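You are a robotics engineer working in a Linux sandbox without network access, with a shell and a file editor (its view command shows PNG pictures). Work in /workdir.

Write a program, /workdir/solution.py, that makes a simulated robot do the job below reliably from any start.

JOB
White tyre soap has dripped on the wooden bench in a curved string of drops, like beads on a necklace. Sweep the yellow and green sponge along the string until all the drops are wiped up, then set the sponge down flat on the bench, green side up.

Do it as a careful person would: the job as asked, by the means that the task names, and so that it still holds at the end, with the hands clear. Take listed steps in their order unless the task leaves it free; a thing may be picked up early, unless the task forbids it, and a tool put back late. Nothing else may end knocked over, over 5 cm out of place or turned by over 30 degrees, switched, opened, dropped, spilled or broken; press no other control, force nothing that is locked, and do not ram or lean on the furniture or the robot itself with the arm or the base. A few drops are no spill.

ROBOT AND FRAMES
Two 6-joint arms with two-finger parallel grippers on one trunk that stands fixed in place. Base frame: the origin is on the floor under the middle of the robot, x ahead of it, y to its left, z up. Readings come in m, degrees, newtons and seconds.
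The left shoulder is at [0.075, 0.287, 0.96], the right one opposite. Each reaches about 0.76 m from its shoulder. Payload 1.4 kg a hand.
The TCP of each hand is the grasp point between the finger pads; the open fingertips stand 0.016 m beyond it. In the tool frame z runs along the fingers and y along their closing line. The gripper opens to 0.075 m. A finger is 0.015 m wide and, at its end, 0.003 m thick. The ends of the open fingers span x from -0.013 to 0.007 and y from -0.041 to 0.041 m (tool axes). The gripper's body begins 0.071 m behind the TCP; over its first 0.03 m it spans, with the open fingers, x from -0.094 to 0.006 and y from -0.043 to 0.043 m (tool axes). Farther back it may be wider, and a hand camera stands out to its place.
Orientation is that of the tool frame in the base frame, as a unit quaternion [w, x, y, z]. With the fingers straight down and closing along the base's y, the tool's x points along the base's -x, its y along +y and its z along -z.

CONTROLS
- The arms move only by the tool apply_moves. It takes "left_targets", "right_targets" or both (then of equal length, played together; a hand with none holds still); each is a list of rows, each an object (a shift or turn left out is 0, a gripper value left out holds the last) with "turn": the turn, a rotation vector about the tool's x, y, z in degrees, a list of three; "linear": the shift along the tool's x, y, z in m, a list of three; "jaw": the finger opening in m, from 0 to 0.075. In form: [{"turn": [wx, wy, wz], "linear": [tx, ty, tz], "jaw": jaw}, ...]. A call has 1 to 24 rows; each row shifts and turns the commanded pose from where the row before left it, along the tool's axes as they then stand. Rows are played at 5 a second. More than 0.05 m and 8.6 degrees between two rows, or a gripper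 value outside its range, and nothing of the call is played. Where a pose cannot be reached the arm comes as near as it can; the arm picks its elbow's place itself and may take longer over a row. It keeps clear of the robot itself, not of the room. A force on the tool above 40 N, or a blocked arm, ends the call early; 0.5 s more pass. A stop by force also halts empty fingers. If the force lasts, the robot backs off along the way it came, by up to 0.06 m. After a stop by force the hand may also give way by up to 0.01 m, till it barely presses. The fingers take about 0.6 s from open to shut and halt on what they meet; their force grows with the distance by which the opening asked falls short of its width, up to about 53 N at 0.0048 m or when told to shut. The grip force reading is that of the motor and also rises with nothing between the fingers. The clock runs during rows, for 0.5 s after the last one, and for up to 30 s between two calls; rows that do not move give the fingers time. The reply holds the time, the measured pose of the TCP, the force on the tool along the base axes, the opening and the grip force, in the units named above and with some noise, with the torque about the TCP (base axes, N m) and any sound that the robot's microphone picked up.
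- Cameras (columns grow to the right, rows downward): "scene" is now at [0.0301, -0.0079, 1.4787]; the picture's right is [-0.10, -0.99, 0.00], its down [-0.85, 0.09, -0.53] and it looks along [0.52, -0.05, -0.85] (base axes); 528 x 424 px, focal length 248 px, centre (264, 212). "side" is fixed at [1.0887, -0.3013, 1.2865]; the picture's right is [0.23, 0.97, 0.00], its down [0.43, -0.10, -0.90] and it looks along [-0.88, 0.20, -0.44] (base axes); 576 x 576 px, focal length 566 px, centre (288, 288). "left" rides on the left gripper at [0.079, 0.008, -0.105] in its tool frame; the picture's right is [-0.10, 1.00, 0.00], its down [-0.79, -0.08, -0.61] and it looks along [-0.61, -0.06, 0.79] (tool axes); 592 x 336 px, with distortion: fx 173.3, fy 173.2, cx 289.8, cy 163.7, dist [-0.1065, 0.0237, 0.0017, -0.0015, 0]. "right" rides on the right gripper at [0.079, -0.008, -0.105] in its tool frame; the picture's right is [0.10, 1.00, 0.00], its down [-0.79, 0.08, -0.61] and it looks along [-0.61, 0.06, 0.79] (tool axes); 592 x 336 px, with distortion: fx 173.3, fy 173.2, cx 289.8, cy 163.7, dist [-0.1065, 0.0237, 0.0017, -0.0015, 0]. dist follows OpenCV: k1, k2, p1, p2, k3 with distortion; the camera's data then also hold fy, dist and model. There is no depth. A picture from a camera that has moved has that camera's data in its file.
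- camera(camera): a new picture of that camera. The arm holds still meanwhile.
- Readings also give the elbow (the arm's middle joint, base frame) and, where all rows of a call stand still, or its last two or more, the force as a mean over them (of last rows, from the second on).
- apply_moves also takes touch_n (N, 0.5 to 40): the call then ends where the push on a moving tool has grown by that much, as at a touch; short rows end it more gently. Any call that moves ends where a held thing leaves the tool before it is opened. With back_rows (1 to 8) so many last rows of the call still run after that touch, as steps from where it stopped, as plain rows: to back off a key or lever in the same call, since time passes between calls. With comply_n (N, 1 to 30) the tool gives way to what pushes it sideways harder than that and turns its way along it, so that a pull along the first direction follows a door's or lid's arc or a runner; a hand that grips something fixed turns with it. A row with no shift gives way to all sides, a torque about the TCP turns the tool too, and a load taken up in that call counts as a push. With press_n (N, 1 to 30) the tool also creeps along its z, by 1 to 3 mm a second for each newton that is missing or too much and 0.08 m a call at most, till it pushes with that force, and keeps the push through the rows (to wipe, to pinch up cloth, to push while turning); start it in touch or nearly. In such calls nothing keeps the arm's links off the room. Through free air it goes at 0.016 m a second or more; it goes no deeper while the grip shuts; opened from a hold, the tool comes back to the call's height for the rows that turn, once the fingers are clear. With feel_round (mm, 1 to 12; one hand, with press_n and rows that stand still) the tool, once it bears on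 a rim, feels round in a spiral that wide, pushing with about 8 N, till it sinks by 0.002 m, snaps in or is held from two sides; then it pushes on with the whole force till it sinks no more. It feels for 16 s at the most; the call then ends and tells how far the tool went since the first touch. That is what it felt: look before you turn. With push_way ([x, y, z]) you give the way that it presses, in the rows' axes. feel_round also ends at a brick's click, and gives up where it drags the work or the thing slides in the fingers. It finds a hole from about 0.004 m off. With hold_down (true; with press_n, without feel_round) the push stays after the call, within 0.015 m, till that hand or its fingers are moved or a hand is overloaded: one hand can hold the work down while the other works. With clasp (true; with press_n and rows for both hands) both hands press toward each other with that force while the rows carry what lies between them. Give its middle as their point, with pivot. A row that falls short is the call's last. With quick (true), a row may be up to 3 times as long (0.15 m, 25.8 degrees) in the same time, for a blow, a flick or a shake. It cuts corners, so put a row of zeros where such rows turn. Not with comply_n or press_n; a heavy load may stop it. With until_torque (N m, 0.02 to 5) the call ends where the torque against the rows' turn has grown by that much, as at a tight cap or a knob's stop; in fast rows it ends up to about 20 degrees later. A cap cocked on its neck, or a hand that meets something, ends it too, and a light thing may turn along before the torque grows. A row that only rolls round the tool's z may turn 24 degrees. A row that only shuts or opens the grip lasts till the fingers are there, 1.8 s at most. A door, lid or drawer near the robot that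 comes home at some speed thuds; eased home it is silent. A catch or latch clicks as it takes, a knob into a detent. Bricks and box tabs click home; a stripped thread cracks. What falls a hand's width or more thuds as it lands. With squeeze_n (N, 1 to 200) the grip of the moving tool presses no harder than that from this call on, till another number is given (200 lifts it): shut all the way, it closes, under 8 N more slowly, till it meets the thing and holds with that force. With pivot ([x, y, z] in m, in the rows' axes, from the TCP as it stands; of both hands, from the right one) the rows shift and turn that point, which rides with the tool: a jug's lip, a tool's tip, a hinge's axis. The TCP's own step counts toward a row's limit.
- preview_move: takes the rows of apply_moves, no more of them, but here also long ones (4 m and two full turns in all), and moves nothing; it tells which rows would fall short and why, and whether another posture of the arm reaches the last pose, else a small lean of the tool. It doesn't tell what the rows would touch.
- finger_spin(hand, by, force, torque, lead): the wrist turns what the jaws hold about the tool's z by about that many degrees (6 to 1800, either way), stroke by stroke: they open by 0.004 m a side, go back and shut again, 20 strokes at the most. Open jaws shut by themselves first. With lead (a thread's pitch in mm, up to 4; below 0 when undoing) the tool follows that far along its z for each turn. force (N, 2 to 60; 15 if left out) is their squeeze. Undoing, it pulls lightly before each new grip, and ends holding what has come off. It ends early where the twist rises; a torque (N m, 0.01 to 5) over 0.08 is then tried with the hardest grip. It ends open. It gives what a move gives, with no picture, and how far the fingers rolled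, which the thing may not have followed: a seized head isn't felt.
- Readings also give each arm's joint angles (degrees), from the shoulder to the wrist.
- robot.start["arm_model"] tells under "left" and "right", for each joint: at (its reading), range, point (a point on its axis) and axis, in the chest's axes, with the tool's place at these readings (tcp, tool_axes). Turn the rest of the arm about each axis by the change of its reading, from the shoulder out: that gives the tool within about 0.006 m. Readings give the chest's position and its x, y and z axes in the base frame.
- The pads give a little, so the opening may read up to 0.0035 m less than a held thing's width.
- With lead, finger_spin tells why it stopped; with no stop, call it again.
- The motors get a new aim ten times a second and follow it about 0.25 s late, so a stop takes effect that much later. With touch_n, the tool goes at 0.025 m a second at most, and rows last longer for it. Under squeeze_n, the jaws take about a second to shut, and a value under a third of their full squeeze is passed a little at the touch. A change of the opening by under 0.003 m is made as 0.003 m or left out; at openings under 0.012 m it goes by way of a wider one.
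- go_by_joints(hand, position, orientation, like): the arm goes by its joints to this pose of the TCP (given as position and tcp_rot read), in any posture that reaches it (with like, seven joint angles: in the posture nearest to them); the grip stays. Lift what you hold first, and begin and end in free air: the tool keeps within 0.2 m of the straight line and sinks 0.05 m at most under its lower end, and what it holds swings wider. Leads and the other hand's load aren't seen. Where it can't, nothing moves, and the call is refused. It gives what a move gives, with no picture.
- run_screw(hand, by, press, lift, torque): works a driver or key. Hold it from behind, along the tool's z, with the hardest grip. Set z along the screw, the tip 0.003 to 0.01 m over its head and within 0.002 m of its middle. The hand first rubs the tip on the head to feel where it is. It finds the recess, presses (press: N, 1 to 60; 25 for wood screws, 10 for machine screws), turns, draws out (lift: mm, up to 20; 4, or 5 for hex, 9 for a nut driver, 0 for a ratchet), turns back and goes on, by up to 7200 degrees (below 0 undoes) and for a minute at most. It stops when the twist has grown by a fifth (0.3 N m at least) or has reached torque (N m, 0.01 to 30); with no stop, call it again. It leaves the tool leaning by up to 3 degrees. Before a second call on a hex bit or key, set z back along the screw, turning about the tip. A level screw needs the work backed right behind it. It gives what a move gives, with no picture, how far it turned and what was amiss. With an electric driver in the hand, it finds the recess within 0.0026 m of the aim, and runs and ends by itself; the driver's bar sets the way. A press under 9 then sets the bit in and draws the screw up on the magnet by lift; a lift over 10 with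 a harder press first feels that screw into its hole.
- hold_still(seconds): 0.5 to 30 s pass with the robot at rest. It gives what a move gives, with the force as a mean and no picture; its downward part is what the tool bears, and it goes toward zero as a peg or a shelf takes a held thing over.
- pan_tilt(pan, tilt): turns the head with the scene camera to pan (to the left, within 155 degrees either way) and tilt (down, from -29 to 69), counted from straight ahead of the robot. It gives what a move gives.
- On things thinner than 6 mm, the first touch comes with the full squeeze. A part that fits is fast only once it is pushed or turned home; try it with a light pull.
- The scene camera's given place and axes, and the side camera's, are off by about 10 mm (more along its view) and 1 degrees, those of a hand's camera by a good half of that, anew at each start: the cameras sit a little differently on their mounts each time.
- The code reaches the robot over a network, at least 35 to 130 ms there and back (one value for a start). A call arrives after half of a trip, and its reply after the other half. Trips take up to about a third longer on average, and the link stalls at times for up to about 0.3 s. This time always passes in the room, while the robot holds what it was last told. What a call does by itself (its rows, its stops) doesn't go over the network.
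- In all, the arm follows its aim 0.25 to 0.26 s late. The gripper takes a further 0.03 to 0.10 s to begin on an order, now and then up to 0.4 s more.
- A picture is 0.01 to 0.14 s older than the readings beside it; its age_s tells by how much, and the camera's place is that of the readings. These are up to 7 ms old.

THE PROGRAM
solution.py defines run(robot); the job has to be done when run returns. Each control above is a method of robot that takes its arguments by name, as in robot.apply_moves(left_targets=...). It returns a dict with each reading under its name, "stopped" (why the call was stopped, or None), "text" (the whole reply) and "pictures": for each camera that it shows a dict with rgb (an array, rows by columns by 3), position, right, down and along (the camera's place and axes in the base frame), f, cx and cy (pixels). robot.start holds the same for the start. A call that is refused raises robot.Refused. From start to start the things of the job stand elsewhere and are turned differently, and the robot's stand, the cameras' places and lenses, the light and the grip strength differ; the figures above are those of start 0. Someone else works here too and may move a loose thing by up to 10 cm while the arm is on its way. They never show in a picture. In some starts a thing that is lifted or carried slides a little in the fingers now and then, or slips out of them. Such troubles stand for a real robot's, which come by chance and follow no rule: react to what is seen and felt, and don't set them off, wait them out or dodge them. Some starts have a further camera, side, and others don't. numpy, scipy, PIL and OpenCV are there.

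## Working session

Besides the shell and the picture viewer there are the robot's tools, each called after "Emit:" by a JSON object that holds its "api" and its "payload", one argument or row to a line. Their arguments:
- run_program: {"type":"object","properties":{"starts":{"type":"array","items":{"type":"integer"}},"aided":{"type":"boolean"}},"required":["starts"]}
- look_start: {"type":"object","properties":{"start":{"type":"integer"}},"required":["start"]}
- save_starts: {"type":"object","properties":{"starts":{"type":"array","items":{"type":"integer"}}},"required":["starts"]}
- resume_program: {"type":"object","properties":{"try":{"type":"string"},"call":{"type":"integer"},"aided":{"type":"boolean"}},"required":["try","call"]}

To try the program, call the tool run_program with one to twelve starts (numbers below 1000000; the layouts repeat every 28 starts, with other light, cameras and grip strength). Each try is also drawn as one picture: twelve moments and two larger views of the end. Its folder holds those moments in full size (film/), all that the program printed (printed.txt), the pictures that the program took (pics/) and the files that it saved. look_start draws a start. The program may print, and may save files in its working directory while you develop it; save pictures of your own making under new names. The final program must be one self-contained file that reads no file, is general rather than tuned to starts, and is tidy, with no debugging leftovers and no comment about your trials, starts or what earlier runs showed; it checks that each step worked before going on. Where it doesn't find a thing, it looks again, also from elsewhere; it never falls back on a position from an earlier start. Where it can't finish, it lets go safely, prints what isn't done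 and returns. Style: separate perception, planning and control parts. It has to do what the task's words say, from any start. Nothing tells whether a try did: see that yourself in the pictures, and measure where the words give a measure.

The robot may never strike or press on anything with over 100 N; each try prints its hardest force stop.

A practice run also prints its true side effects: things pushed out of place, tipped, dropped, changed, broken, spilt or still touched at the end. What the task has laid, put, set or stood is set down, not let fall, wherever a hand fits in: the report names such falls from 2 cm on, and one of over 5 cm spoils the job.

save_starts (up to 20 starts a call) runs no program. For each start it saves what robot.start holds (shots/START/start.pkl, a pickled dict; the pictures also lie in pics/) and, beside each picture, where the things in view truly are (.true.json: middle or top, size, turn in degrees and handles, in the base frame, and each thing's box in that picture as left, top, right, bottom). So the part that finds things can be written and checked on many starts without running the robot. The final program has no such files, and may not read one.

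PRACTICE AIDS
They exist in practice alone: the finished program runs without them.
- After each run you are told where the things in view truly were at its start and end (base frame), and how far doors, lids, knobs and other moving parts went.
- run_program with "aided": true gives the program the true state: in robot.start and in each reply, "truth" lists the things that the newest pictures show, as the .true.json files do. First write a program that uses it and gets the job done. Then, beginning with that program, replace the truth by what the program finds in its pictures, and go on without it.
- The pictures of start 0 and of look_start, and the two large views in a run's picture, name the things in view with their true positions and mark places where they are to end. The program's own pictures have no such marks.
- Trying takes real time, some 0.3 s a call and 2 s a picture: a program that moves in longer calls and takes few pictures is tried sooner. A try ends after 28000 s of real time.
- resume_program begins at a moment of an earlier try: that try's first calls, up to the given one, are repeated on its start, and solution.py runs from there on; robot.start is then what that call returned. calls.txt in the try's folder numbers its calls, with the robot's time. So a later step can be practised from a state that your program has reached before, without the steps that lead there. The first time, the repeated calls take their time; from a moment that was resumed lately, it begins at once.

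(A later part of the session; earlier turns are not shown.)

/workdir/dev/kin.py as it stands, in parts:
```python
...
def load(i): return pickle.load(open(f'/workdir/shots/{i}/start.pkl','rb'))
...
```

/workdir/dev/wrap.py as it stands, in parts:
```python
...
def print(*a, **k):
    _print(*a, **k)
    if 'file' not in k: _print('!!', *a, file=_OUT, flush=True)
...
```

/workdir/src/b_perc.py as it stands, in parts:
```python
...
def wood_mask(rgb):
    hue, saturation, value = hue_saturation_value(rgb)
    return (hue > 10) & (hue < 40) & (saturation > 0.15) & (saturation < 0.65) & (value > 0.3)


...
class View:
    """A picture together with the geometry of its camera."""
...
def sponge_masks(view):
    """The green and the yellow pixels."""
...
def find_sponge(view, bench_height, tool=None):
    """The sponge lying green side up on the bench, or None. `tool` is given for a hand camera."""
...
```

View /workdir/dev/m.png

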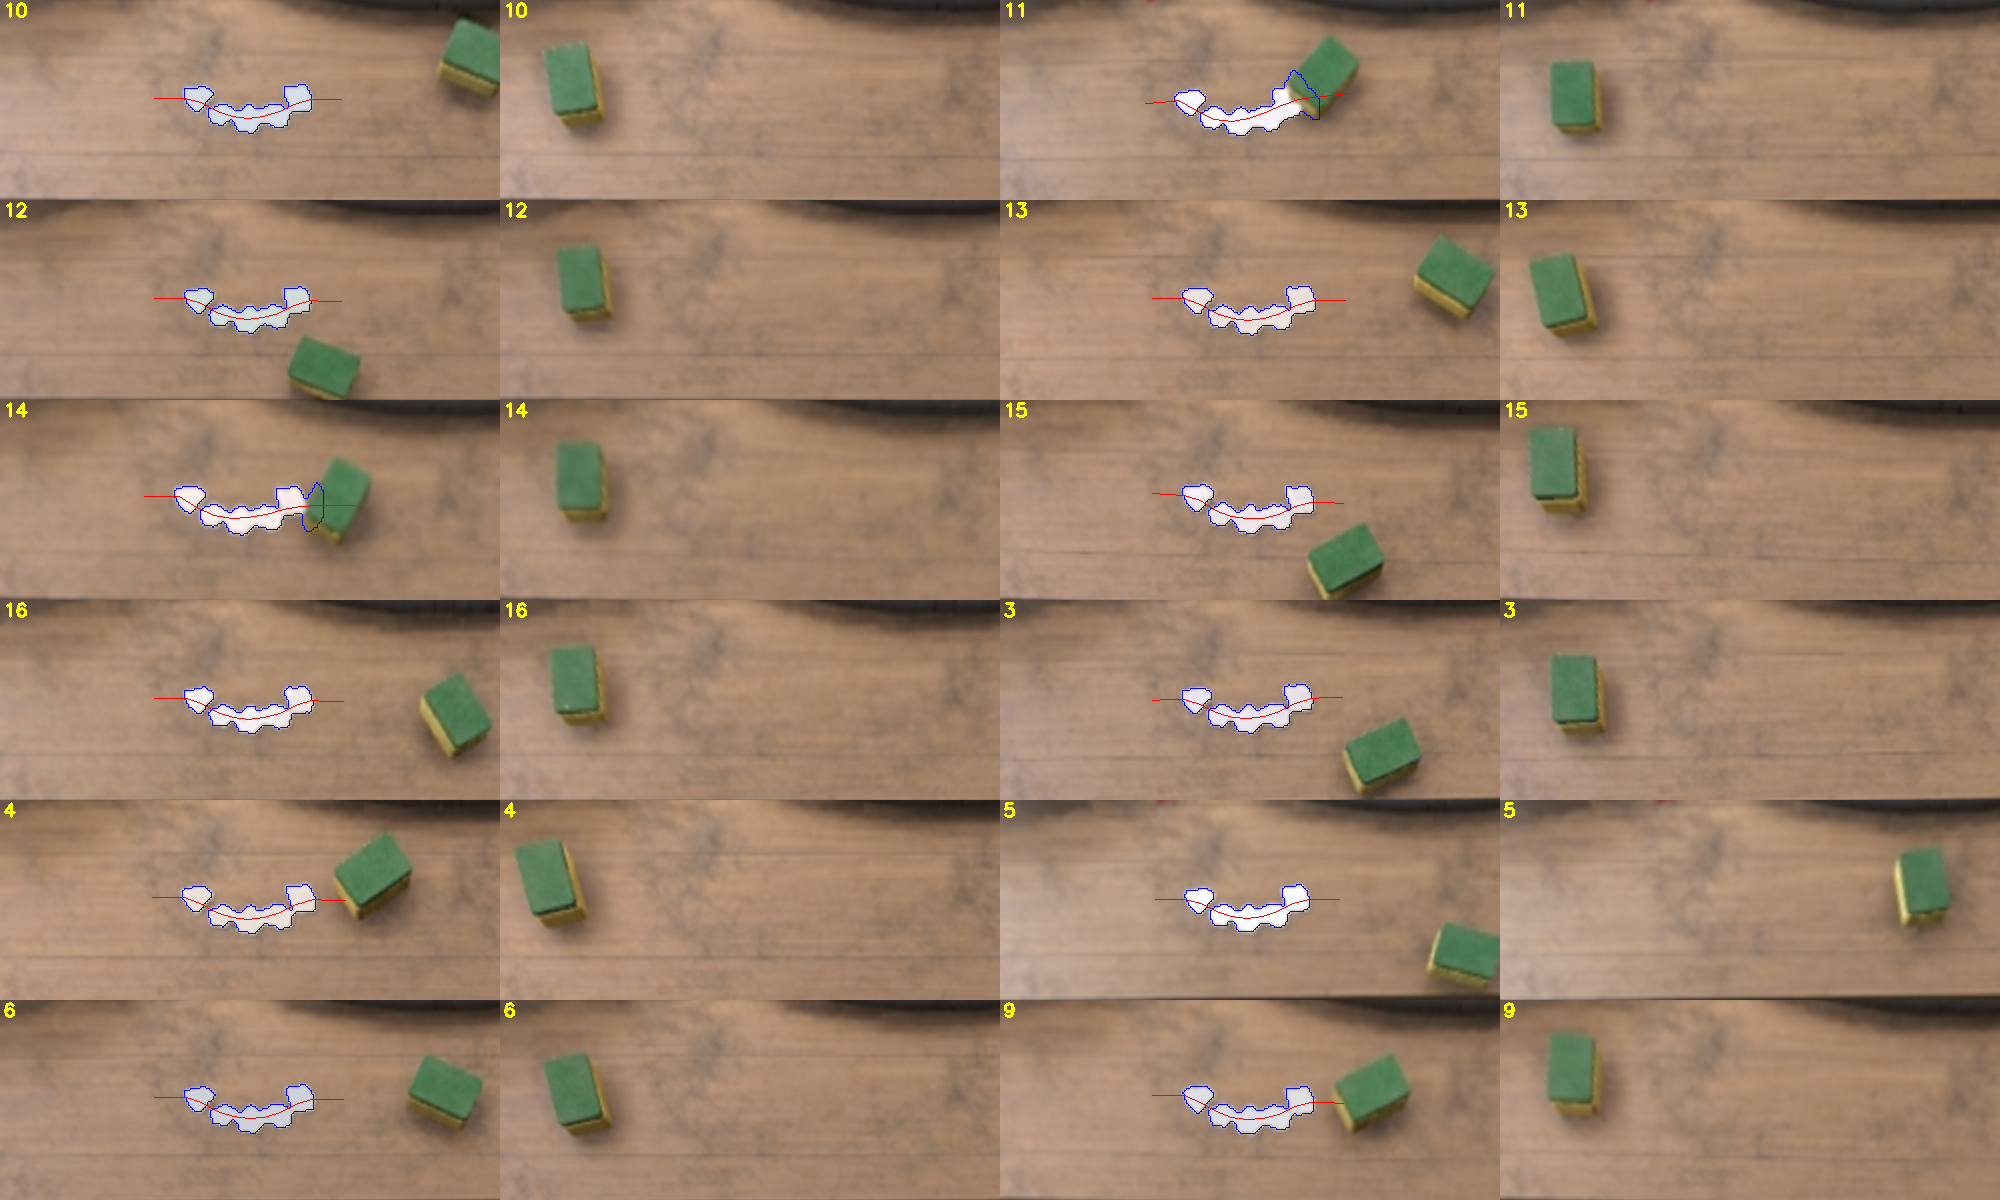

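Emit:
{"api": "run_program", "payload": {
  "starts": [45,46,47,48,49,50,51,52,53,54,55,56]
}}

```text
start 45: the program ran to its end; ended at 90 s after 45 calls; force stops 0; side effects: none; picture: runs/010_start45/film.png
truly, at the start (base frame, m): sponge middle [0.444, -0.084, 0.816]; right bench drawer middle [0.438, -0.62, 0.685], slid to 0.0 (shut 0.0, open 0.33); red valve tool middle [0.61, 0.199, 0.806], turned -70.0 degrees; new inner tube valve middle [0.574, -0.19, 0.836], turned -90.0 degrees
truly, at the end (base frame, m): sponge middle [0.446, 0.371, 0.816]; left bench drawer middle [0.438, 0.42, 0.685], slid to 0.0 (shut 0.0, open 0.33); thirteenth length of the rear tyre bead middle [0.617, 0.455, 0.898], turned to -0.0 degrees (shut 0.0, open 85.0); twelfth length of the rear tyre bead middle [0.617, 0.545, 0.898], turned to -0.0 degrees (shut 0.0, open 85.0); fourteenth length of the rear tyre bead middle [0.652, 0.371, 0.898], turned to -0.0 degrees (shut 0.0, open 85.0); right bench drawer middle [0.438, -0.62, 0.685], slid to 0.0 (shut 0.0, open 0.33); new inner tube valve middle [0.574, -0.19, 0.836], turned -90.0 degrees; eleventh length of the rear tyre bead middle [0.652, 0.629, 0.898], turned to -0.0 degrees (shut 0.0, open 85.0); red valve tool middle [0.61, 0.199, 0.806], turned -70.0 degrees
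truly, parts that move: right bench drawer slides from 0 (shut) to 330 (open) mm: 0 at the start, 0 to 0 on the way, 0 at the end; left bench drawer slides from 0 (shut) to 330 (open) mm: 0 at the start, 0 to 0 on the way, 0 at the end; thirteenth length of the rear tyre bead turns from 0 (shut) to 85 (open) degrees: -0 at the start, -0 to -0 on the way, -0 at the end; twelfth length of the rear tyre bead turns from 0 (shut) to 85 (open) degrees: -0 at the start, -0 to -0 on the way, -0 at the end; fourteenth length of the rear tyre bead turns from 0 (shut) to 85 (open) degrees: -0 at the start, -0 to -0 on the way, -0 at the end; eleventh length of the rear tyre bead turns from 0 (shut) to 85 (open) degrees: -0 at the start, -0 to -0 on the way, -0 at the end; fifteenth length of the rear tyre bead turns from 0 (shut) to 85 (open) degrees: -0 at the start, -0 to -0 on the way, -0 at the end; sixteenth length of the rear tyre bead turns from 0 (shut) to 85 (open) degrees: -0 at the start, -0 to -0 on the way, -0 at the end
Done: the drops are wiped up, and the sponge lies flat, green side up.

start 46: the program ran to its end; ended at 130 s after 68 calls; force stops 0; side effects: none; picture: runs/010_start46/film.png
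truly, at the start (base frame, m): sponge middle [0.504, -0.169, 0.816]
truly, at the end (base frame, m): sponge middle [0.591, 0.341, 0.816]; left bench drawer middle [0.588, 0.42, 0.685], slid to 0.0 (shut 0.0, open 0.33)
truly, parts that move: left bench drawer slides from 0 (shut) to 330 (open) mm: 0 at the start, 0 to 0 on the way, 0 at the end; fourteenth length of the rear tyre bead turns from 0 (shut) to 85 (open) degrees: -0 at the start, -0 to -0 on the way, -0 at the end; fifteenth length of the rear tyre bead turns from 0 (shut) to 85 (open) degrees: -0 at the start, -0 to -0 on the way, -0 at the end; thirteenth length of the rear tyre bead turns from 0 (shut) to 85 (open) degrees: -0 at the start, -0 to -0 on the way, -0 at the end; sixteenth length of the rear tyre bead turns from 0 (shut) to 85 (open) degrees: -0 at the start, -0 to -0 on the way, -0 at the end; twelfth length of the rear tyre bead turns from 0 (shut) to 85 (open) degrees: -0 at the start, -0 to -0 on the way, -0 at the end; eleventh length of the rear tyre bead turns from 0 (shut) to 85 (open) degrees: -0 at the start, -0 to -0 on the way, -0 at the end
Done: the drops are wiped up, and the sponge lies flat, green side up.

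start 47: the program ran to its end; ended at 110 s after 48 calls; force stops 0; side effects: none; picture: runs/010_start47/film.png
truly, at the start (base frame, m): sponge middle [0.475, -0.112, 0.816]; new inner tube valve middle [0.674, -0.24, 0.836], turned -90.0 degrees; red valve tool middle [0.71, 0.149, 0.806], turned -70.0 degrees; left bench drawer middle [0.538, 0.37, 0.685], slid to 0.0 (shut 0.0, open 0.33)
truly, at the end (base frame, m): sponge middle [0.536, -0.194, 0.816]; left bench drawer middle [0.538, 0.37, 0.685], slid to 0.0 (shut 0.0, open 0.33); thirteenth length of the rear tyre bead middle [0.717, 0.404, 0.898], turned to -0.0 degrees (shut 0.0, open 85.0)
truly, parts that move: left bench drawer slides from 0 (shut) to 330 (open) mm: 0 at the start, 0 to 0 on the way, 0 at the end; thirteenth length of the rear tyre bead turns from 0 (shut) to 85 (open) degrees: -0 at the start, -0 to -0 on the way, -0 at the end; fourteenth length of the rear tyre bead turns from 0 (shut) to 85 (open) degrees: -0 at the start, -0 to -0 on the way, -0 at the end; fifteenth length of the rear tyre bead turns from 0 (shut) to 85 (open) degrees: -0 at the start, -0 to -0 on the way, -0 at the end; sixteenth length of the rear tyre bead turns from 0 (shut) to 85 (open) degrees: -0 at the start, -0 to -0 on the way, -0 at the end; twelfth length of the rear tyre bead turns from 0 (shut) to 85 (open) degrees: -0 at the start, -0 to -0 on the way, -0 at the end
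Done: the drops are wiped up, and the sponge lies flat, green side up.

start 48: the program ran to its end; ended at 106 s after 47 calls; force stops 0; side effects: none; picture: runs/010_start48/film.png
truly, at the start (base frame, m): sponge middle [0.591, -0.099, 0.816]
truly, at the end (base frame, m): sponge middle [0.526, -0.195, 0.816]; left bench drawer middle [0.538, 0.37, 0.685], slid to 0.0 (shut 0.0, open 0.33); thirteenth length of the rear tyre bead middle [0.717, 0.404, 0.898], turned to -0.0 degrees (shut 0.0, open 85.0)
truly, parts that move: left bench drawer slides from 0 (shut) to 330 (open) mm: 0 at the start, 0 to 0 on the way, 0 at the end; thirteenth length of the rear tyre bead turns from 0 (shut) to 85 (open) degrees: -0 at the start, -0 to -0 on the way, -0 at the end; fifteenth length of the rear tyre bead turns from 0 (shut) to 85 (open) degrees: -0 at the start, -0 to -0 on the way, -0 at the end; fourteenth length of the rear tyre bead turns from 0 (shut) to 85 (open) degrees: -0 at the start, -0 to -0 on the way, -0 at the end; twelfth length of the rear tyre bead turns from 0 (shut) to 85 (open) degrees: -0 at the start, -0 to -0 on the way, -0 at the end; sixteenth length of the rear tyre bead turns from 0 (shut) to 85 (open) degrees: -0 at the start, -0 to -0 on the way, -0 at the end
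Done: the drops are wiped up, and the sponge lies flat, green side up.

start 49: the program ran to its end; ended at 134 s after 72 calls; force stops 0; side effects: none; picture: runs/010_start49/film.png
truly, at the start (base frame, m): sponge middle [0.589, -0.123, 0.816]; new inner tube valve middle [0.674, -0.19, 0.836], turned -90.0 degrees
truly, at the end (base frame, m): sponge middle [0.55, 0.359, 0.816]; left bench drawer middle [0.538, 0.42, 0.685], slid to 0.0 (shut 0.0, open 0.33); right bench drawer middle [0.538, -0.62, 0.685], slid to 0.0 (shut 0.0, open 0.33); thirteenth length of the rear tyre bead middle [0.717, 0.454, 0.898], turned to -0.0 degrees (shut 0.0, open 85.0)
truly, parts that move: left bench drawer slides from 0 (shut) to 330 (open) mm: 0 at the start, 0 to 0 on the way, 0 at the end; right bench drawer slides from 0 (shut) to 330 (open) mm: 0 at the start, 0 to 0 on the way, 0 at the end; fourteenth length of the rear tyre bead turns from 0 (shut) to 85 (open) degrees: -0 at the start, -0 to -0 on the way, -0 at the end; fifteenth length of the rear tyre bead turns from 0 (shut) to 85 (open) degrees: -0 at the start, -0 to -0 on the way, -0 at the end; thirteenth length of the rear tyre bead turns from 0 (shut) to 85 (open) degrees: -0 at the start, -0 to -0 on the way, -0 at the end; sixteenth length of the rear tyre bead turns from 0 (shut) to 85 (open) degrees: -0 at the start, -0 to -0 on the way, -0 at the end; twelfth length of the rear tyre bead turns from 0 (shut) to 85 (open) degrees: -0 at the start, -0 to -0 on the way, -0 at the end; first length of the rear tyre bead turns from 0 (shut) to 85 (open) degrees: -0 at the start, -0 to -0 on the way, -0 at the end
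Done: the drops are wiped up, and the sponge lies flat, green side up.

start 50: the program ran to its end; ended at 95 s after 47 calls; force stops 0; side effects: none; picture: runs/010_start50/film.png
truly, at the start (base frame, m): sponge middle [0.414, -0.099, 0.816]; right bench drawer middle [0.488, -0.57, 0.685], slid to 0.0 (shut 0.0, open 0.33); red valve tool middle [0.66, 0.249, 0.806], turned -70.0 degrees
truly, at the end (base frame, m): sponge middle [0.496, 0.404, 0.816]; left bench drawer middle [0.488, 0.47, 0.685], slid to 0.0 (shut 0.0, open 0.33); right bench drawer middle [0.488, -0.57, 0.685], slid to 0.0 (shut 0.0, open 0.33); thirteenth length of the rear tyre bead middle [0.667, 0.505, 0.898], turned to -0.0 degrees (shut 0.0, open 85.0); twelfth length of the rear tyre bead middle [0.667, 0.595, 0.898], turned to -0.0 degrees (shut 0.0, open 85.0); fourteenth length of the rear tyre bead middle [0.702, 0.421, 0.898], turned to -0.0 degrees (shut 0.0, open 85.0)
truly, parts that move: right bench drawer slides from 0 (shut) to 330 (open) mm: 0 at the start, 0 to 0 on the way, 0 at the end; left bench drawer slides from 0 (shut) to 330 (open) mm: 0 at the start, 0 to 0 on the way, 0 at the end; thirteenth length of the rear tyre bead turns from 0 (shut) to 85 (open) degrees: -0 at the start, -0 to -0 on the way, -0 at the end; twelfth length of the rear tyre bead turns from 0 (shut) to 85 (open) degrees: -0 at the start, -0 to -0 on the way, -0 at the end; fourteenth length of the rear tyre bead turns from 0 (shut) to 85 (open) degrees: -0 at the start, -0 to -0 on the way, -0 at the end; fifteenth length of the rear tyre bead turns from 0 (shut) to 85 (open) degrees: -0 at the start, -0 to -0 on the way, -0 at the end; sixteenth length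 of the rear tyre bead turns from 0 (shut) to 85 (open) degrees: -0 at the start, -0 to -0 on the way, -0 at the end; eleventh length of the rear tyre bead turns from 0 (shut) to 85 (open) degrees: -0 at the start, -0 to -0 on the way, -0 at the end
Done: the drops are wiped up, and the sponge lies flat, green side up.

start 51: the program ran to its end; ended at 102 s after 46 calls; force stops 0; side effects: none; picture: runs/010_start51/film.png
truly, at the start (base frame, m): sponge middle [0.568, 0.002, 0.816]; red valve tool middle [0.71, 0.249, 0.806], turned -70.0 degrees; right bench drawer middle [0.538, -0.57, 0.685], slid to 0.0 (shut 0.0, open 0.33); left bench drawer middle [0.538, 0.47, 0.685], slid to 0.0 (shut 0.0, open 0.33)
truly, at the end (base frame, m): sponge middle [0.54, 0.399, 0.816]; left bench drawer middle [0.538, 0.47, 0.685], slid to 0.0 (shut 0.0, open 0.33); right bench drawer middle [0.538, -0.57, 0.685], slid to 0.0 (shut 0.0, open 0.33); thirteenth length of the rear tyre bead middle [0.717, 0.504, 0.898], turned to -0.0 degrees (shut 0.0, open 85.0)
truly, parts that move: right bench drawer slides from 0 (shut) to 330 (open) mm: 0 at the start, 0 to 0 on the way, 0 at the end; left bench drawer slides from 0 (shut) to 330 (open) mm: 0 at the start, 0 to 0 on the way, 0 at the end; fifteenth length of the rear tyre bead turns from 0 (shut) to 85 (open) degrees: -0 at the start, -0 to -0 on the way, -0 at the end; fourteenth length of the rear tyre bead turns from 0 (shut) to 85 (open) degrees: -0 at the start, -0 to -0 on the way, -0 at the end; thirteenth length of the rear tyre bead turns from 0 (shut) to 85 (open) degrees: -0 at the start, -0 to -0 on the way, -0 at the end; twelfth length of the rear tyre bead turns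 from 0 (shut) to 85 (open) degrees: -0 at the start, -0 to -0 on the way, -0 at the end; sixteenth length of the rear tyre bead turns from 0 (shut) to 85 (open) degrees: -0 at the start, -0 to -0 on the way, -0 at the end; eleventh length of the rear tyre bead turns from 0 (shut) to 85 (open) degrees: -0 at the start, -0 to -0 on the way, -0 at the end
Done: the drops are wiped up, and the sponge lies flat, green side up.

start 52: the program ran to its end; ended at 137 s after 70 calls; force stops 0; side effects: none; picture: runs/010_start52/film.png
truly, at the start (base frame, m): sponge middle [0.47, -0.164, 0.816]
truly, at the end (base frame, m): sponge middle [0.543, 0.322, 0.816]; left bench drawer middle [0.538, 0.37, 0.685], slid to 0.0 (shut 0.0, open 0.33)
truly, parts that move: left bench drawer slides from 0 (shut) to 330 (open) mm: 0 at the start, 0 to 0 on the way, 0 at the end; fourteenth length of the rear tyre bead turns from 0 (shut) to 85 (open) degrees: -0 at the start, -0 to -0 on the way, -0 at the end; fifteenth length of the rear tyre bead turns from 0 (shut) to 85 (open) degrees: -0 at the start, -0 to -0 on the way, -0 at the end; thirteenth length of the rear tyre bead turns from 0 (shut) to 85 (open) degrees: -0 at the start, -0 to -0 on the way, -0 at the end; sixteenth length of the rear tyre bead turns from 0 (shut) to 85 (open) degrees: -0 at the start, -0 to -0 on the way, -0 at the end; twelfth length of the rear tyre bead turns from 0 (shut) to 85 (open) degrees: -0 at the start, -0 to -0 on the way, -0 at the end; eleventh length of the rear tyre bead turns from 0 (shut) to 85 (open) degrees: -0 at the start, -0 to -0 on the way, -0 at the end; tenth length of the rear tyre bead turns from 0 (shut) to 85 (open) degrees: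 -0 at the start, -0 to -0 on the way, -0 at the end
Done: the drops are wiped up, and the sponge lies flat, green side up.

start 53: the program ran to its end; ended at 137 s after 72 calls; force stops 0; side effects: none; picture: runs/010_start53/film.png
truly, at the start (base frame, m): sponge middle [0.476, -0.226, 0.816]; new inner tube valve middle [0.674, -0.24, 0.836], turned -90.0 degrees
truly, at the end (base frame, m): sponge middle [0.549, 0.306, 0.816]; left bench drawer middle [0.538, 0.37, 0.685], slid to 0.0 (shut 0.0, open 0.33); thirteenth length of the rear tyre bead middle [0.717, 0.404, 0.898], turned to -0.0 degrees (shut 0.0, open 85.0); twelfth length of the rear tyre bead middle [0.717, 0.495, 0.898], turned to -0.0 degrees (shut 0.0, open 85.0)
truly, parts that move: left bench drawer slides from 0 (shut) to 330 (open) mm: 0 at the start, 0 to 0 on the way, 0 at the end; thirteenth length of the rear tyre bead turns from 0 (shut) to 85 (open) degrees: -0 at the start, -0 to -0 on the way, -0 at the end; fourteenth length of the rear tyre bead turns from 0 (shut) to 85 (open) degrees: -0 at the start, -0 to -0 on the way, -0 at the end; fifteenth length of the rear tyre bead turns from 0 (shut) to 85 (open) degrees: -0 at the start, -0 to -0 on the way, -0 at the end; sixteenth length of the rear tyre bead turns from 0 (shut) to 85 (open) degrees: -0 at the start, -0 to -0 on the way, -0 at the end; twelfth length of the rear tyre bead turns from 0 (shut) to 85 (open) degrees: -0 at the start, -0 to -0 on the way, -0 at the end; eleventh length of the rear tyre bead turns from 0 (shut) to 85 (open) degrees: -0 at the start, -0 to -0 on the way, -0 at the end; tenth length of the rear tyre bead turns from 0 (shut) to 85 (open) degrees: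 -0 at the start, -0 to -0 on the way, -0 at the end
Done: the drops are wiped up, and the sponge lies flat, green side up.

start 54: the program ran to its end; ended at 135 s after 71 calls; force stops 0; side effects: none; picture: runs/010_start54/film.png
truly, at the start (base frame, m): sponge middle [0.55, -0.126, 0.816]
truly, at the end (base frame, m): sponge middle [0.527, 0.289, 0.816]; left bench drawer middle [0.538, 0.37, 0.685], slid to 0.0 (shut 0.0, open 0.33)
truly, parts that move: left bench drawer slides from 0 (shut) to 330 (open) mm: 0 at the start, 0 to 0 on the way, 0 at the end; fourteenth length of the rear tyre bead turns from 0 (shut) to 85 (open) degrees: -0 at the start, -0 to -0 on the way, -0 at the end; fifteenth length of the rear tyre bead turns from 0 (shut) to 85 (open) degrees: -0 at the start, -0 to -0 on the way, -0 at the end; thirteenth length of the rear tyre bead turns from 0 (shut) to 85 (open) degrees: -0 at the start, -0 to -0 on the way, -0 at the end; sixteenth length of the rear tyre bead turns from 0 (shut) to 85 (open) degrees: -0 at the start, -0 to -0 on the way, -0 at the end; twelfth length of the rear tyre bead turns from 0 (shut) to 85 (open) degrees: -0 at the start, -0 to -0 on the way, -0 at the end; eleventh length of the rear tyre bead turns from 0 (shut) to 85 (open) degrees: -0 at the start, -0 to -0 on the way, -0 at the end
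Done: the drops are wiped up, and the sponge lies flat, green side up.

start 55: the program ran to its end; ended at 120 s after 68 calls; force stops 0; side effects: none; picture: runs/010_start55/film.png
truly, at the start (base frame, m): sponge middle [0.54, -0.175, 0.816]; right bench drawer middle [0.488, -0.57, 0.685], slid to 0.0 (shut 0.0, open 0.33)
truly, at the end (base frame, m): sponge middle [0.473, 0.391, 0.816]; left bench drawer middle [0.488, 0.47, 0.685], slid to 0.0 (shut 0.0, open 0.33); right bench drawer middle [0.488, -0.57, 0.685], slid to 0.0 (shut 0.0, open 0.33); thirteenth length of the rear tyre bead middle [0.667, 0.504, 0.898], turned to -0.0 degrees (shut 0.0, open 85.0); twelfth length of the rear tyre bead middle [0.667, 0.595, 0.898], turned to -0.0 degrees (shut 0.0, open 85.0); fourteenth length of the rear tyre bead middle [0.702, 0.421, 0.898], turned to -0.0 degrees (shut 0.0, open 85.0)
truly, parts that move: right bench drawer slides from 0 (shut) to 330 (open) mm: 0 at the start, 0 to 0 on the way, 0 at the end; left bench drawer slides from 0 (shut) to 330 (open) mm: 0 at the start, 0 to 0 on the way, 0 at the end; thirteenth length of the rear tyre bead turns from 0 (shut) to 85 (open) degrees: -0 at the start, -0 to -0 on the way, -0 at the end; twelfth length of the rear tyre bead turns from 0 (shut) to 85 (open) degrees: -0 at the start, -0 to -0 on the way, -0 at the end; fourteenth length of the rear tyre bead turns from 0 (shut) to 85 (open) degrees: -0 at the start, -0 to -0 on the way, -0 at the end; fifteenth length of the rear tyre bead turns from 0 (shut) to 85 (open) degrees: -0 at the start, -0 to -0 on the way, -0 at the end; sixteenth length of the rear tyre bead turns from 0 (shut) to 85 (open) degrees: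 -0 at the start, -0 to -0 on the way, -0 at the end; eleventh length of the rear tyre bead turns from 0 (shut) to 85 (open) degrees: -0 at the start, -0 to -0 on the way, -0 at the end
Done: the drops are wiped up, and the sponge lies flat, green side up.

start 56: the program ran to its end; ended at 113 s after 67 calls; force stops 0; side effects: none; picture: runs/010_start56/film.png
truly, at the start (base frame, m): sponge middle [0.476, -0.166, 0.816]; red valve tool middle [0.66, 0.249, 0.806], turned -70.0 degrees; right bench drawer middle [0.488, -0.57, 0.685], slid to 0.0 (shut 0.0, open 0.33)
truly, at the end (base frame, m): sponge middle [0.506, 0.409, 0.816]; left bench drawer middle [0.488, 0.47, 0.685], slid to 0.0 (shut 0.0, open 0.33); right bench drawer middle [0.488, -0.57, 0.685], slid to 0.0 (shut 0.0, open 0.33); thirteenth length of the rear tyre bead middle [0.667, 0.504, 0.898], turned to -0.0 degrees (shut 0.0, open 85.0); twelfth length of the rear tyre bead middle [0.667, 0.595, 0.898], turned to -0.0 degrees (shut 0.0, open 85.0); fourteenth length of the rear tyre bead middle [0.702, 0.421, 0.898], turned to -0.0 degrees (shut 0.0, open 85.0)
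truly, parts that move: right bench drawer slides from 0 (shut) to 330 (open) mm: 0 at the start, 0 to 0 on the way, 0 at the end; left bench drawer slides from 0 (shut) to 330 (open) mm: 0 at the start, 0 to 0 on the way, 0 at the end; thirteenth length of the rear tyre bead turns from 0 (shut) to 85 (open) degrees: -0 at the start, -0 to -0 on the way, -0 at the end; twelfth length of the rear tyre bead turns from 0 (shut) to 85 (open) degrees: -0 at the start, -0 to -0 on the way, -0 at the end; fourteenth length of the rear tyre bead turns from 0 (shut) to 85 (open) degrees: -0 at the start, -0 to -0 on the way, -0 at the end; fifteenth length of the rear tyre bead turns from 0 (shut) to 85 (open) degrees: -0 at the start, -0 to -0 on the way, -0 at the end; sixteenth length of the rear tyre bead turns from 0 (shut) to 85 (open) degrees: -0 at the start, -0 to -0 on the way, -0 at the end; eleventh length of the rear tyre bead turns from 0 (shut) to 85 (open) degrees: -0 at the start, -0 to -0 on the way, -0 at the end
Setback: the sponge is not seen to lie flat.
Done: the drops are wiped up, and the sponge lies flat, green side up.
```

```bash
cd /workdir && python3 dev/maps.py runs/010_start*; cat runs/010_start56/trace.txt | cut -c1-200
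```

```text
[1] l n=12 t=3.0 p=[0.2796 0.4395 1.0012] d=[-0. -1.  1.] dr=[0.1 0.6 0.1] F=[2.0, 1.4, 0.8] op=0.0751 g=0.1 
[2] r n=4 t=4.3 p=[ 0.2802 -0.4421  1.0008] d=[ 0. -2.  1.] dr=[-0.2  0.5 -0.1] F=[1.5, -2.4, 2.0] op=0.0751 g=0.0 
  >> [4] find_sponge: Sponge([ 0.4798 -0.1679  0.8001] yaw -61.3 tilt [0. 0.] mis 1.53)
  >> [4] string: 689 cells
  >> [4] film: 511 cells
  >> [4] grasp: Hold(left yaw -61 pitch 40 lean 0)
  >> [5] find_camera_shift: [-0.0015  0.0034  0.0035]
[6] l n=24 t=11.3 p=[ 0.4459 -0.1232  0.9069] d=[-1.  4.  1.] dr=[ 0.4  0.1 -0. ] F=[-6.9, 7.2, -2.1] op=0.0751 g=0.1 
  >> [7] find_sponge: Sponge([ 0.4798 -0.1533  0.8028] yaw -60.7 tilt [-3.2 -0.1] mis 0.35)
  >> [7] grasp: Hold(left yaw -61 pitch 40 lean 0)
[8] l n=5 t=13.1 p=[ 0.4719 -0.1426  0.8667] d=[-2. -0.  4.] dr=[-0.4 -0.2 -0.1] F=[-9.5, 9.7, -2.1] op=0.0751 g=0.1 
  >> [9] find_sponge: Sponge([ 0.4834 -0.1533  0.801 ] yaw -61.1 tilt [-3.6 -0.5] mis 0.42)
[10] l n=2 t=14.2 p=[ 0.4764 -0.1441  0.8663] d=[-2. -2.  5.] dr=[-0.4 -0.4  0.3] F=[-7.4, 6.7, -0.7] op=0.0751 g=0.1 
  >> [11] find_sponge: Sponge([ 0.4827 -0.1521  0.8012] yaw -61.3 tilt [-3.5 -0.4] mis 0.48)
[12] l n=7 t=16.3 p=[ 0.4792 -0.142   0.8323] d=[ 0. -2. 11.] dr=[-0.5 -0.6  0.3] F=[5.3, -6.1, 1.3] op=0.0751 g=0.0 
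[13] l n=3 t=17.5 p=[ 0.4789 -0.1406  0.8238] d=[-0. -1. 10.] dr=[-0.3 -0.6  0.3] F=[-1.0, 0.3, 2.1] op=0.0751 g=0.1 
[14] l n=1 t=18.2 p=[ 0.4787 -0.1403  0.8214] d=[-0. -1.  9.] dr=[-0.2 -0.4  0.2] F=[-0.7, 1.4, 1.9] op=0.0751 g=0.1 
  >> [15] lies_in_place: True
[16] l n=3 t=19.9 p=[ 0.4793 -0.1414  0.8198] d=[ 0. -2.  7.] dr=[-0.3 -0.4  0.3] F=[-4.8, 3.6, 1.5] op=0.0376 g=8.0 
[18] l n=13 t=23.1 p=[0.4795 0.0201 0.8399] d=[-0. -2. -7.] dr=[ 0.1  0.2 -0.3] F=[2.0, -2.0, 0.0] op=0.0374 g=7.7 
[19] l n=24 t=28.5 p=[0.4951 0.2458 0.8133] d=[ 7. -9. 10.] dr=[-1.6 -2.6 -0.5] F=[-4.5, -1.0, 2.2] op=0.0374 g=8.5 
[20] l n=4 t=29.9 p=[0.4987 0.2941 0.8132] d=[10. -7. 10.] dr=[-1.3 -2.5 -0.5] F=[-0.3, -2.1, 2.8] op=0.0374 g=8.0 
[21] l n=24 t=35.2 p=[0.4801 0.0431 0.8168] d=[ 9.  9. 13.] dr=[ 0.9 -2.4  1.2] F=[-3.4, 4.8, 3.5] op=0.0374 g=8.2 
[22] l n=1 t=36.0 p=[0.4801 0.0303 0.8173] d=[ 9.  8. 14.] dr=[ 0.8 -2.5  1.1] F=[-2.4, 6.0, 1.6] op=0.0374 g=8.2 
[23] l n=24 t=41.4 p=[0.4721 0.2702 0.8134] d=[ 8. -8. 10.] dr=[-1.5 -2.4 -0.4] F=[0.5, -2.5, 2.5] op=0.0374 g=8.4 
[24] l n=2 t=42.3 p=[0.4735 0.2936 0.8135] d=[ 9. -8. 10.] dr=[-1.3 -2.5 -0.5] F=[2.6, -2.8, 2.2] op=0.0374 g=8.0 
[25] l n=24 t=47.7 p=[0.4653 0.0434 0.8163] d=[10.  9. 13.] dr=[ 0.9 -2.7  1.3] F=[-3.9, 5.9, 3.7] op=0.0376 g=8.5 
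[26] l n=1 t=48.5 p=[0.4653 0.0327 0.8166] d=[10. 10. 13.] dr=[ 1.  -2.8  1.4] F=[-3.5, 5.2, 4.0] op=0.0376 g=8.5 
[27] l n=24 t=53.8 p=[0.4877 0.2682 0.8132] d=[  9. -10.  10.] dr=[-1.6 -2.6 -0.6] F=[0.3, -2.5, 3.1] op=0.0374 g=8.0 
[28] l n=2 t=54.8 p=[0.4888 0.2926 0.8129] d=[10. -9.  9.] dr=[-1.6 -2.6 -0.6] F=[0.8, -2.8, 2.7] op=0.0374 g=7.8 
[29] l n=24 t=60.1 p=[0.4963 0.053  0.8165] d=[ 9.  8. 13.] dr=[ 0.8 -2.7  1.4] F=[-4.0, 5.1, 4.5] op=0.0374 g=8.2 
[30] l n=2 t=61.1 p=[0.496  0.0299 0.8173] d=[ 9.  8. 14.] dr=[ 0.7 -2.6  1.3] F=[-1.4, 2.8, 2.3] op=0.0374 g=8.4 
[31] l n=24 t=66.5 p=[0.5032 0.2796 0.8133] d=[  7. -10.  10.] dr=[-1.6 -2.4 -0.6] F=[-1.9, -1.8, 2.0] op=0.0374 g=8.0 
[32] l n=1 t=67.2 p=[0.5036 0.2924 0.8133] d=[ 7. -9. 10.] dr=[-1.5 -2.4 -0.5] F=[-2.9, -3.3, 3.3] op=0.0374 g=7.9 
[33] l n=24 t=72.6 p=[0.4824 0.0544 0.816 ] d=[ 9.  9. 13.] dr=[ 0.8 -2.7  1.4] F=[-5.7, 7.2, 3.8] op=0.0376 g=8.1 
[34] l n=2 t=73.5 p=[0.4825 0.0311 0.8168] d=[ 9.  9. 13.] dr=[ 0.8 -2.6  1.4] F=[-3.5, 6.3, 2.8] op=0.0376 g=8.1 
[35] l n=24 t=78.9 p=[0.488  0.2811 0.8133] d=[ 8. -9. 10.] dr=[-1.5 -2.4 -0.5] F=[-1.4, -2.8, 3.3] op=0.0374 g=7.7 
[36] l n=1 t=79.7 p=[0.4886 0.2931 0.8135] d=[ 9. -8. 10.] dr=[-1.3 -2.5 -0.5] F=[0.6, -1.5, 2.2] op=0.0374 g=8.1 
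  >> [36] resting_place: (Hold(left yaw 14 pitch 40 lean 0), [0.4978 0.4058 0.8011])
[37] l n=10 t=82.2 p=[0.4822 0.4004 0.8468] d=[-3. -2.  0.] dr=[-0.2  0.  -0.3] F=[-2.0, -1.8, -0.8] op=0.0374 g=6.9 
  >> [38] film: 0 cells
[39] l n=6 t=84.2 p=[0.4863 0.4024 0.8189] d=[ 1. -0.  4.] dr=[-0.1 -0.6 -0.1] F=[0.4, -0.5, 2.0] op=0.0374 g=7.6 
[40] l n=3 t=85.6 p=[0.4856 0.4024 0.8172] d=[ 0. -0.  3.] dr=[-0.  -0.2 -0.1] F=[-0.9, -0.5, 1.2] op=0.0751 g=0.0 
[41] l n=1 t=86.3 p=[0.4856 0.4024 0.8172] d=[ 0. -0.  3.] dr=[-0.  -0.2 -0.1] F=[-0.4, 0.1, 1.1] op=0.0751 g=0.1 
[42] l n=6 t=88.1 p=[0.4156 0.3858 0.8226] d=[-2. -1. -4.] dr=[-0.3  0.5  0. ] F=[3.7, 1.1, -1.3] op=0.0751 g=0.1 
[43] l n=3 t=89.2 p=[0.4144 0.3854 0.865 ] d=[-3. -1. -6.] dr=[-0.4  0.5 -0. ] F=[-1.5, 0.4, -3.9] op=0.0751 g=0.1 
  >> [44] hangs_on_finger: False
  >> [44] find_sponge: None
!! Setback: the sponge is not seen to lie flat.
[45] l n=3 t=90.5 p=[0.4147 0.3859 0.9097] d=[-3. -1. -7.] dr=[-0.3  0.6  0. ] F=[-0.1, 1.1, -3.0] op=0.0751 g=0.0 
[46] l n=10 t=93.0 p=[0.2768 0.4392 0.9959] d=[-3. -1. -4.] dr=[-0.3  0.2  0.4] F=[-3.0, -3.6, -4.5] op=0.0751 g=0.1 
  >> [48] find_sponge: Sponge([0.5211 0.4051 0.8   ] yaw 12.2 tilt [-0.  0.] mis 0.92)
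  >> [48] film: 0 cells
  >> [48] grasp: Hold(left yaw 12 pitch 20 lean 0)
[49] l n=9 t=96.8 p=[0.4696 0.4061 0.9095] d=[-8. -3. -1.] dr=[-0.4  0.4 -0.3] F=[-8.3, -0.9, -1.1] op=0.0751 g=0.0 
  >> [50] find_sponge: Sponge([0.5024 0.4037 0.8028] yaw 11.1 tilt [-1.8 -4.9] mis 0.53)
  >> [50] grasp: Hold(left yaw 11 pitch 20 lean 0)
[51] l n=4 t=98.3 p=[0.4911 0.4042 0.8679] d=[-3.  2.  1.] dr=[ 0.4 -0.1  0.2] F=[-7.1, -0.5, -1.2] op=0.0751 g=0.1 
  >> [52] find_sponge: Sponge([0.5018 0.4048 0.8017] yaw 11.1 tilt [-1.  -4.8] mis 0.39)
[53] l n=7 t=100.4 p=[0.4939 0.4029 0.832 ] d=[-0.  2.  6.] dr=[ 0.7 -0.5  0.3] F=[1.3, 0.3, 2.0] op=0.0751 g=0.1 
[54] l n=2 t=101.4 p=[0.4941 0.4023 0.8264] d=[-0.  2.  5.] dr=[ 0.6 -0.4  0.2] F=[-1.7, -0.3, 1.1] op=0.0751 g=0.0 
  >> [55] lies_in_place: True
[56] l n=3 t=102.8 p=[0.4945 0.4025 0.8264] d=[0. 2. 5.] dr=[ 0.5 -0.5  0.1] F=[0.2, -0.3, 1.8] op=0.0374 g=7.5 
[58] l n=1 t=103.7 p=[0.4945 0.4041 0.8263] d=[1. 1. 8.] dr=[ 0.6 -0.7  0.3] F=[-3.5, -1.0, 4.2] op=0.0374 g=7.2 
[59] l n=3 t=105.0 p=[0.4936 0.4036 0.8245] d=[-0.  0.  6.] dr=[ 0.6 -0.6  0.3] F=[0.6, -0.1, 2.1] op=0.0751 g=0.1 
[60] l n=1 t=105.8 p=[0.4936 0.4036 0.8245] d=[-0.  0.  6.] dr=[ 0.6 -0.6  0.3] F=[1.6, -0.1, 1.3] op=0.0751 g=0.1 
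[61] l n=7 t=107.7 p=[0.4222 0.3889 0.8257] d=[-3. -1. -5.] dr=[0.2 0.6 0.5] F=[4.6, -0.2, -1.7] op=0.0751 g=0.0 
[62] l n=3 t=108.9 p=[0.4209 0.3888 0.869 ] d=[-4. -1. -7.] dr=[0.2 0.6 0.4] F=[3.3, -0.1, -2.4] op=0.0751 g=0.1 
  >> [63] hangs_on_finger: False
  >> [63] find_sponge: Sponge([0.5    0.4011 0.8017] yaw 10.7 tilt [-1.5 -4.5] mis 0.44)
[64] l n=2 t=110.0 p=[0.4223 0.3891 0.8973] d=[-3. -1. -8.] dr=[0.2 0.6 0.4] F=[-1.0, -0.4, -2.8] op=0.0751 g=0.1 
[65] l n=8 t=112.1 p=[0.2816 0.44   0.9981] d=[ 2.  0. -2.] dr=[ 0.6 -0.2  0.3] F=[4.8, 1.5, 3.0] op=0.0751 g=0.0 
  >> [67] find_sponge: Sponge([0.5209 0.4041 0.8   ] yaw 13.9 tilt [-0.  0.] mis 1.00)
  >> [67] film: 0 cells
!! Done: the drops are wiped up, and the sponge lies flat, green side up.
```

View /workdir/dev/m.png

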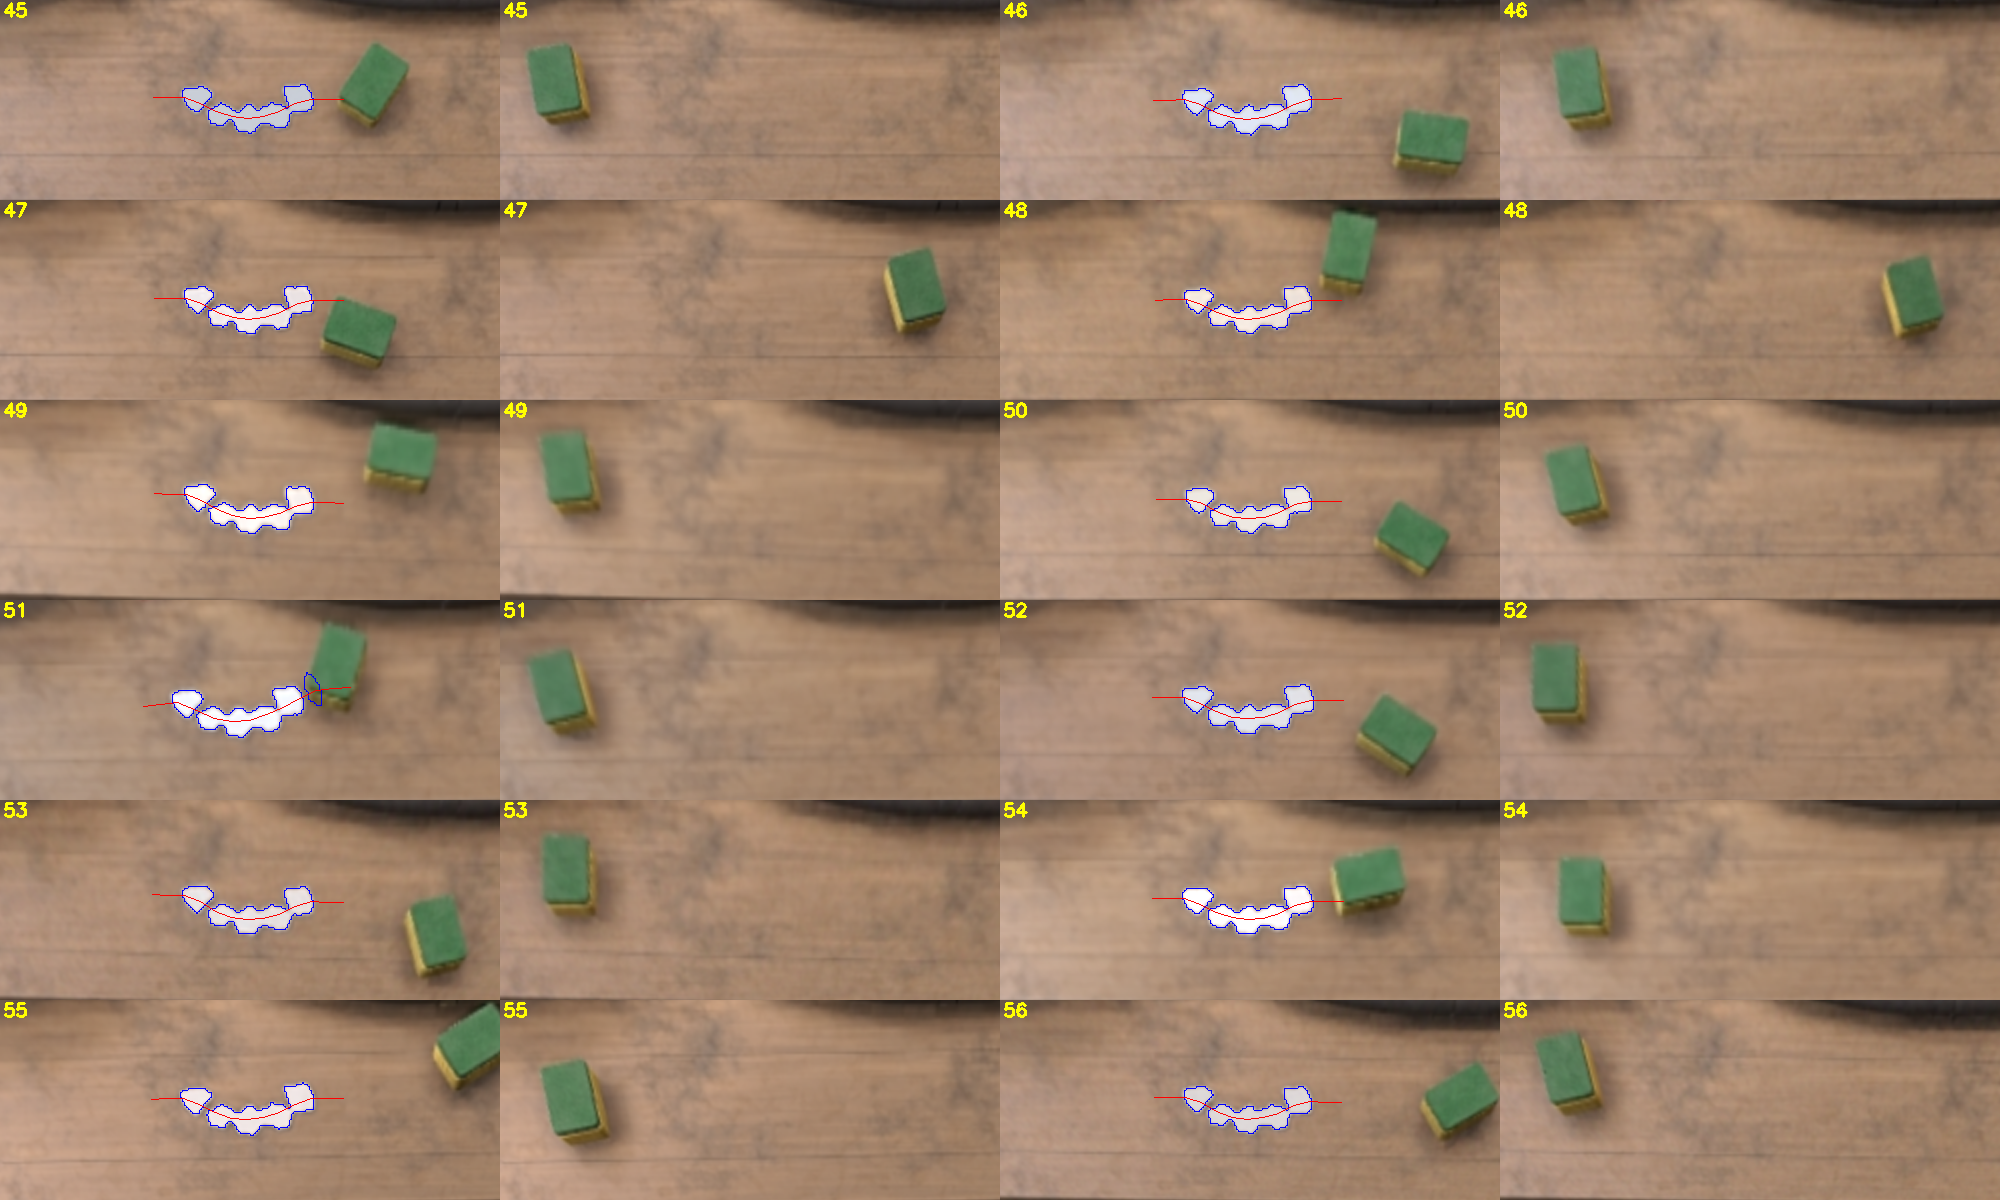

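```bash
cd /workdir && cat > dev/dbg.py <<'EOF'
import sys,pickle,numpy as np
exec(''.join(open('/workdir/src/'+f).read() for f in ['a_head.py','b_perc.py','c_plan.py']))
run,idx=sys.argv[1],int(sys.argv[2])
L=pickle.load(open(run+'/log.pkl','rb'))
n,k,o=L[idx]; side=k['camera']; p=o['pictures'][side]
v=View(p); g,y=sponge_masks(v)
im=p['rgb'][...,::-1].copy(); b=np.clip(v.rgb,0,255).astype(np.uint8)[...,::-1].copy()
m=b.copy(); m[g]=(0,255,0); m[y]=(0,255,255); w=b.copy(); w[wood_mask(v.rgb)]=(255,0,0)
cv2.imwrite('dev/m.png',np.vstack([np.hstack([im,b]),np.hstack([m,w])]))
if side!='scene':
    q=o[side+'_tcp_rot']; tool=(np.array(o[side+'_position']),Rotation.from_quat([*q[1:],q[0]]).as_matrix())
    f0=fit_sponge
    def fit_sponge(*a):
        s=f0(*a); print(s); return s
    print(find_sponge(v,0.801,tool))
EOF
python3 dev/dbg.py runs/010_start56 44
```

```text
Traceback (most recent call last):
  File "/workdir/dev/dbg.py", line 11, in <module>
    q=o[side+'_tcp_rot']; tool=(np.array(o[side+'_position']),Rotation.from_quat([*q[1:],q[0]]).as_matrix())
      ~^^^^^^^^^^^^^^^^^
KeyError: 'left_tcp_rot'
```

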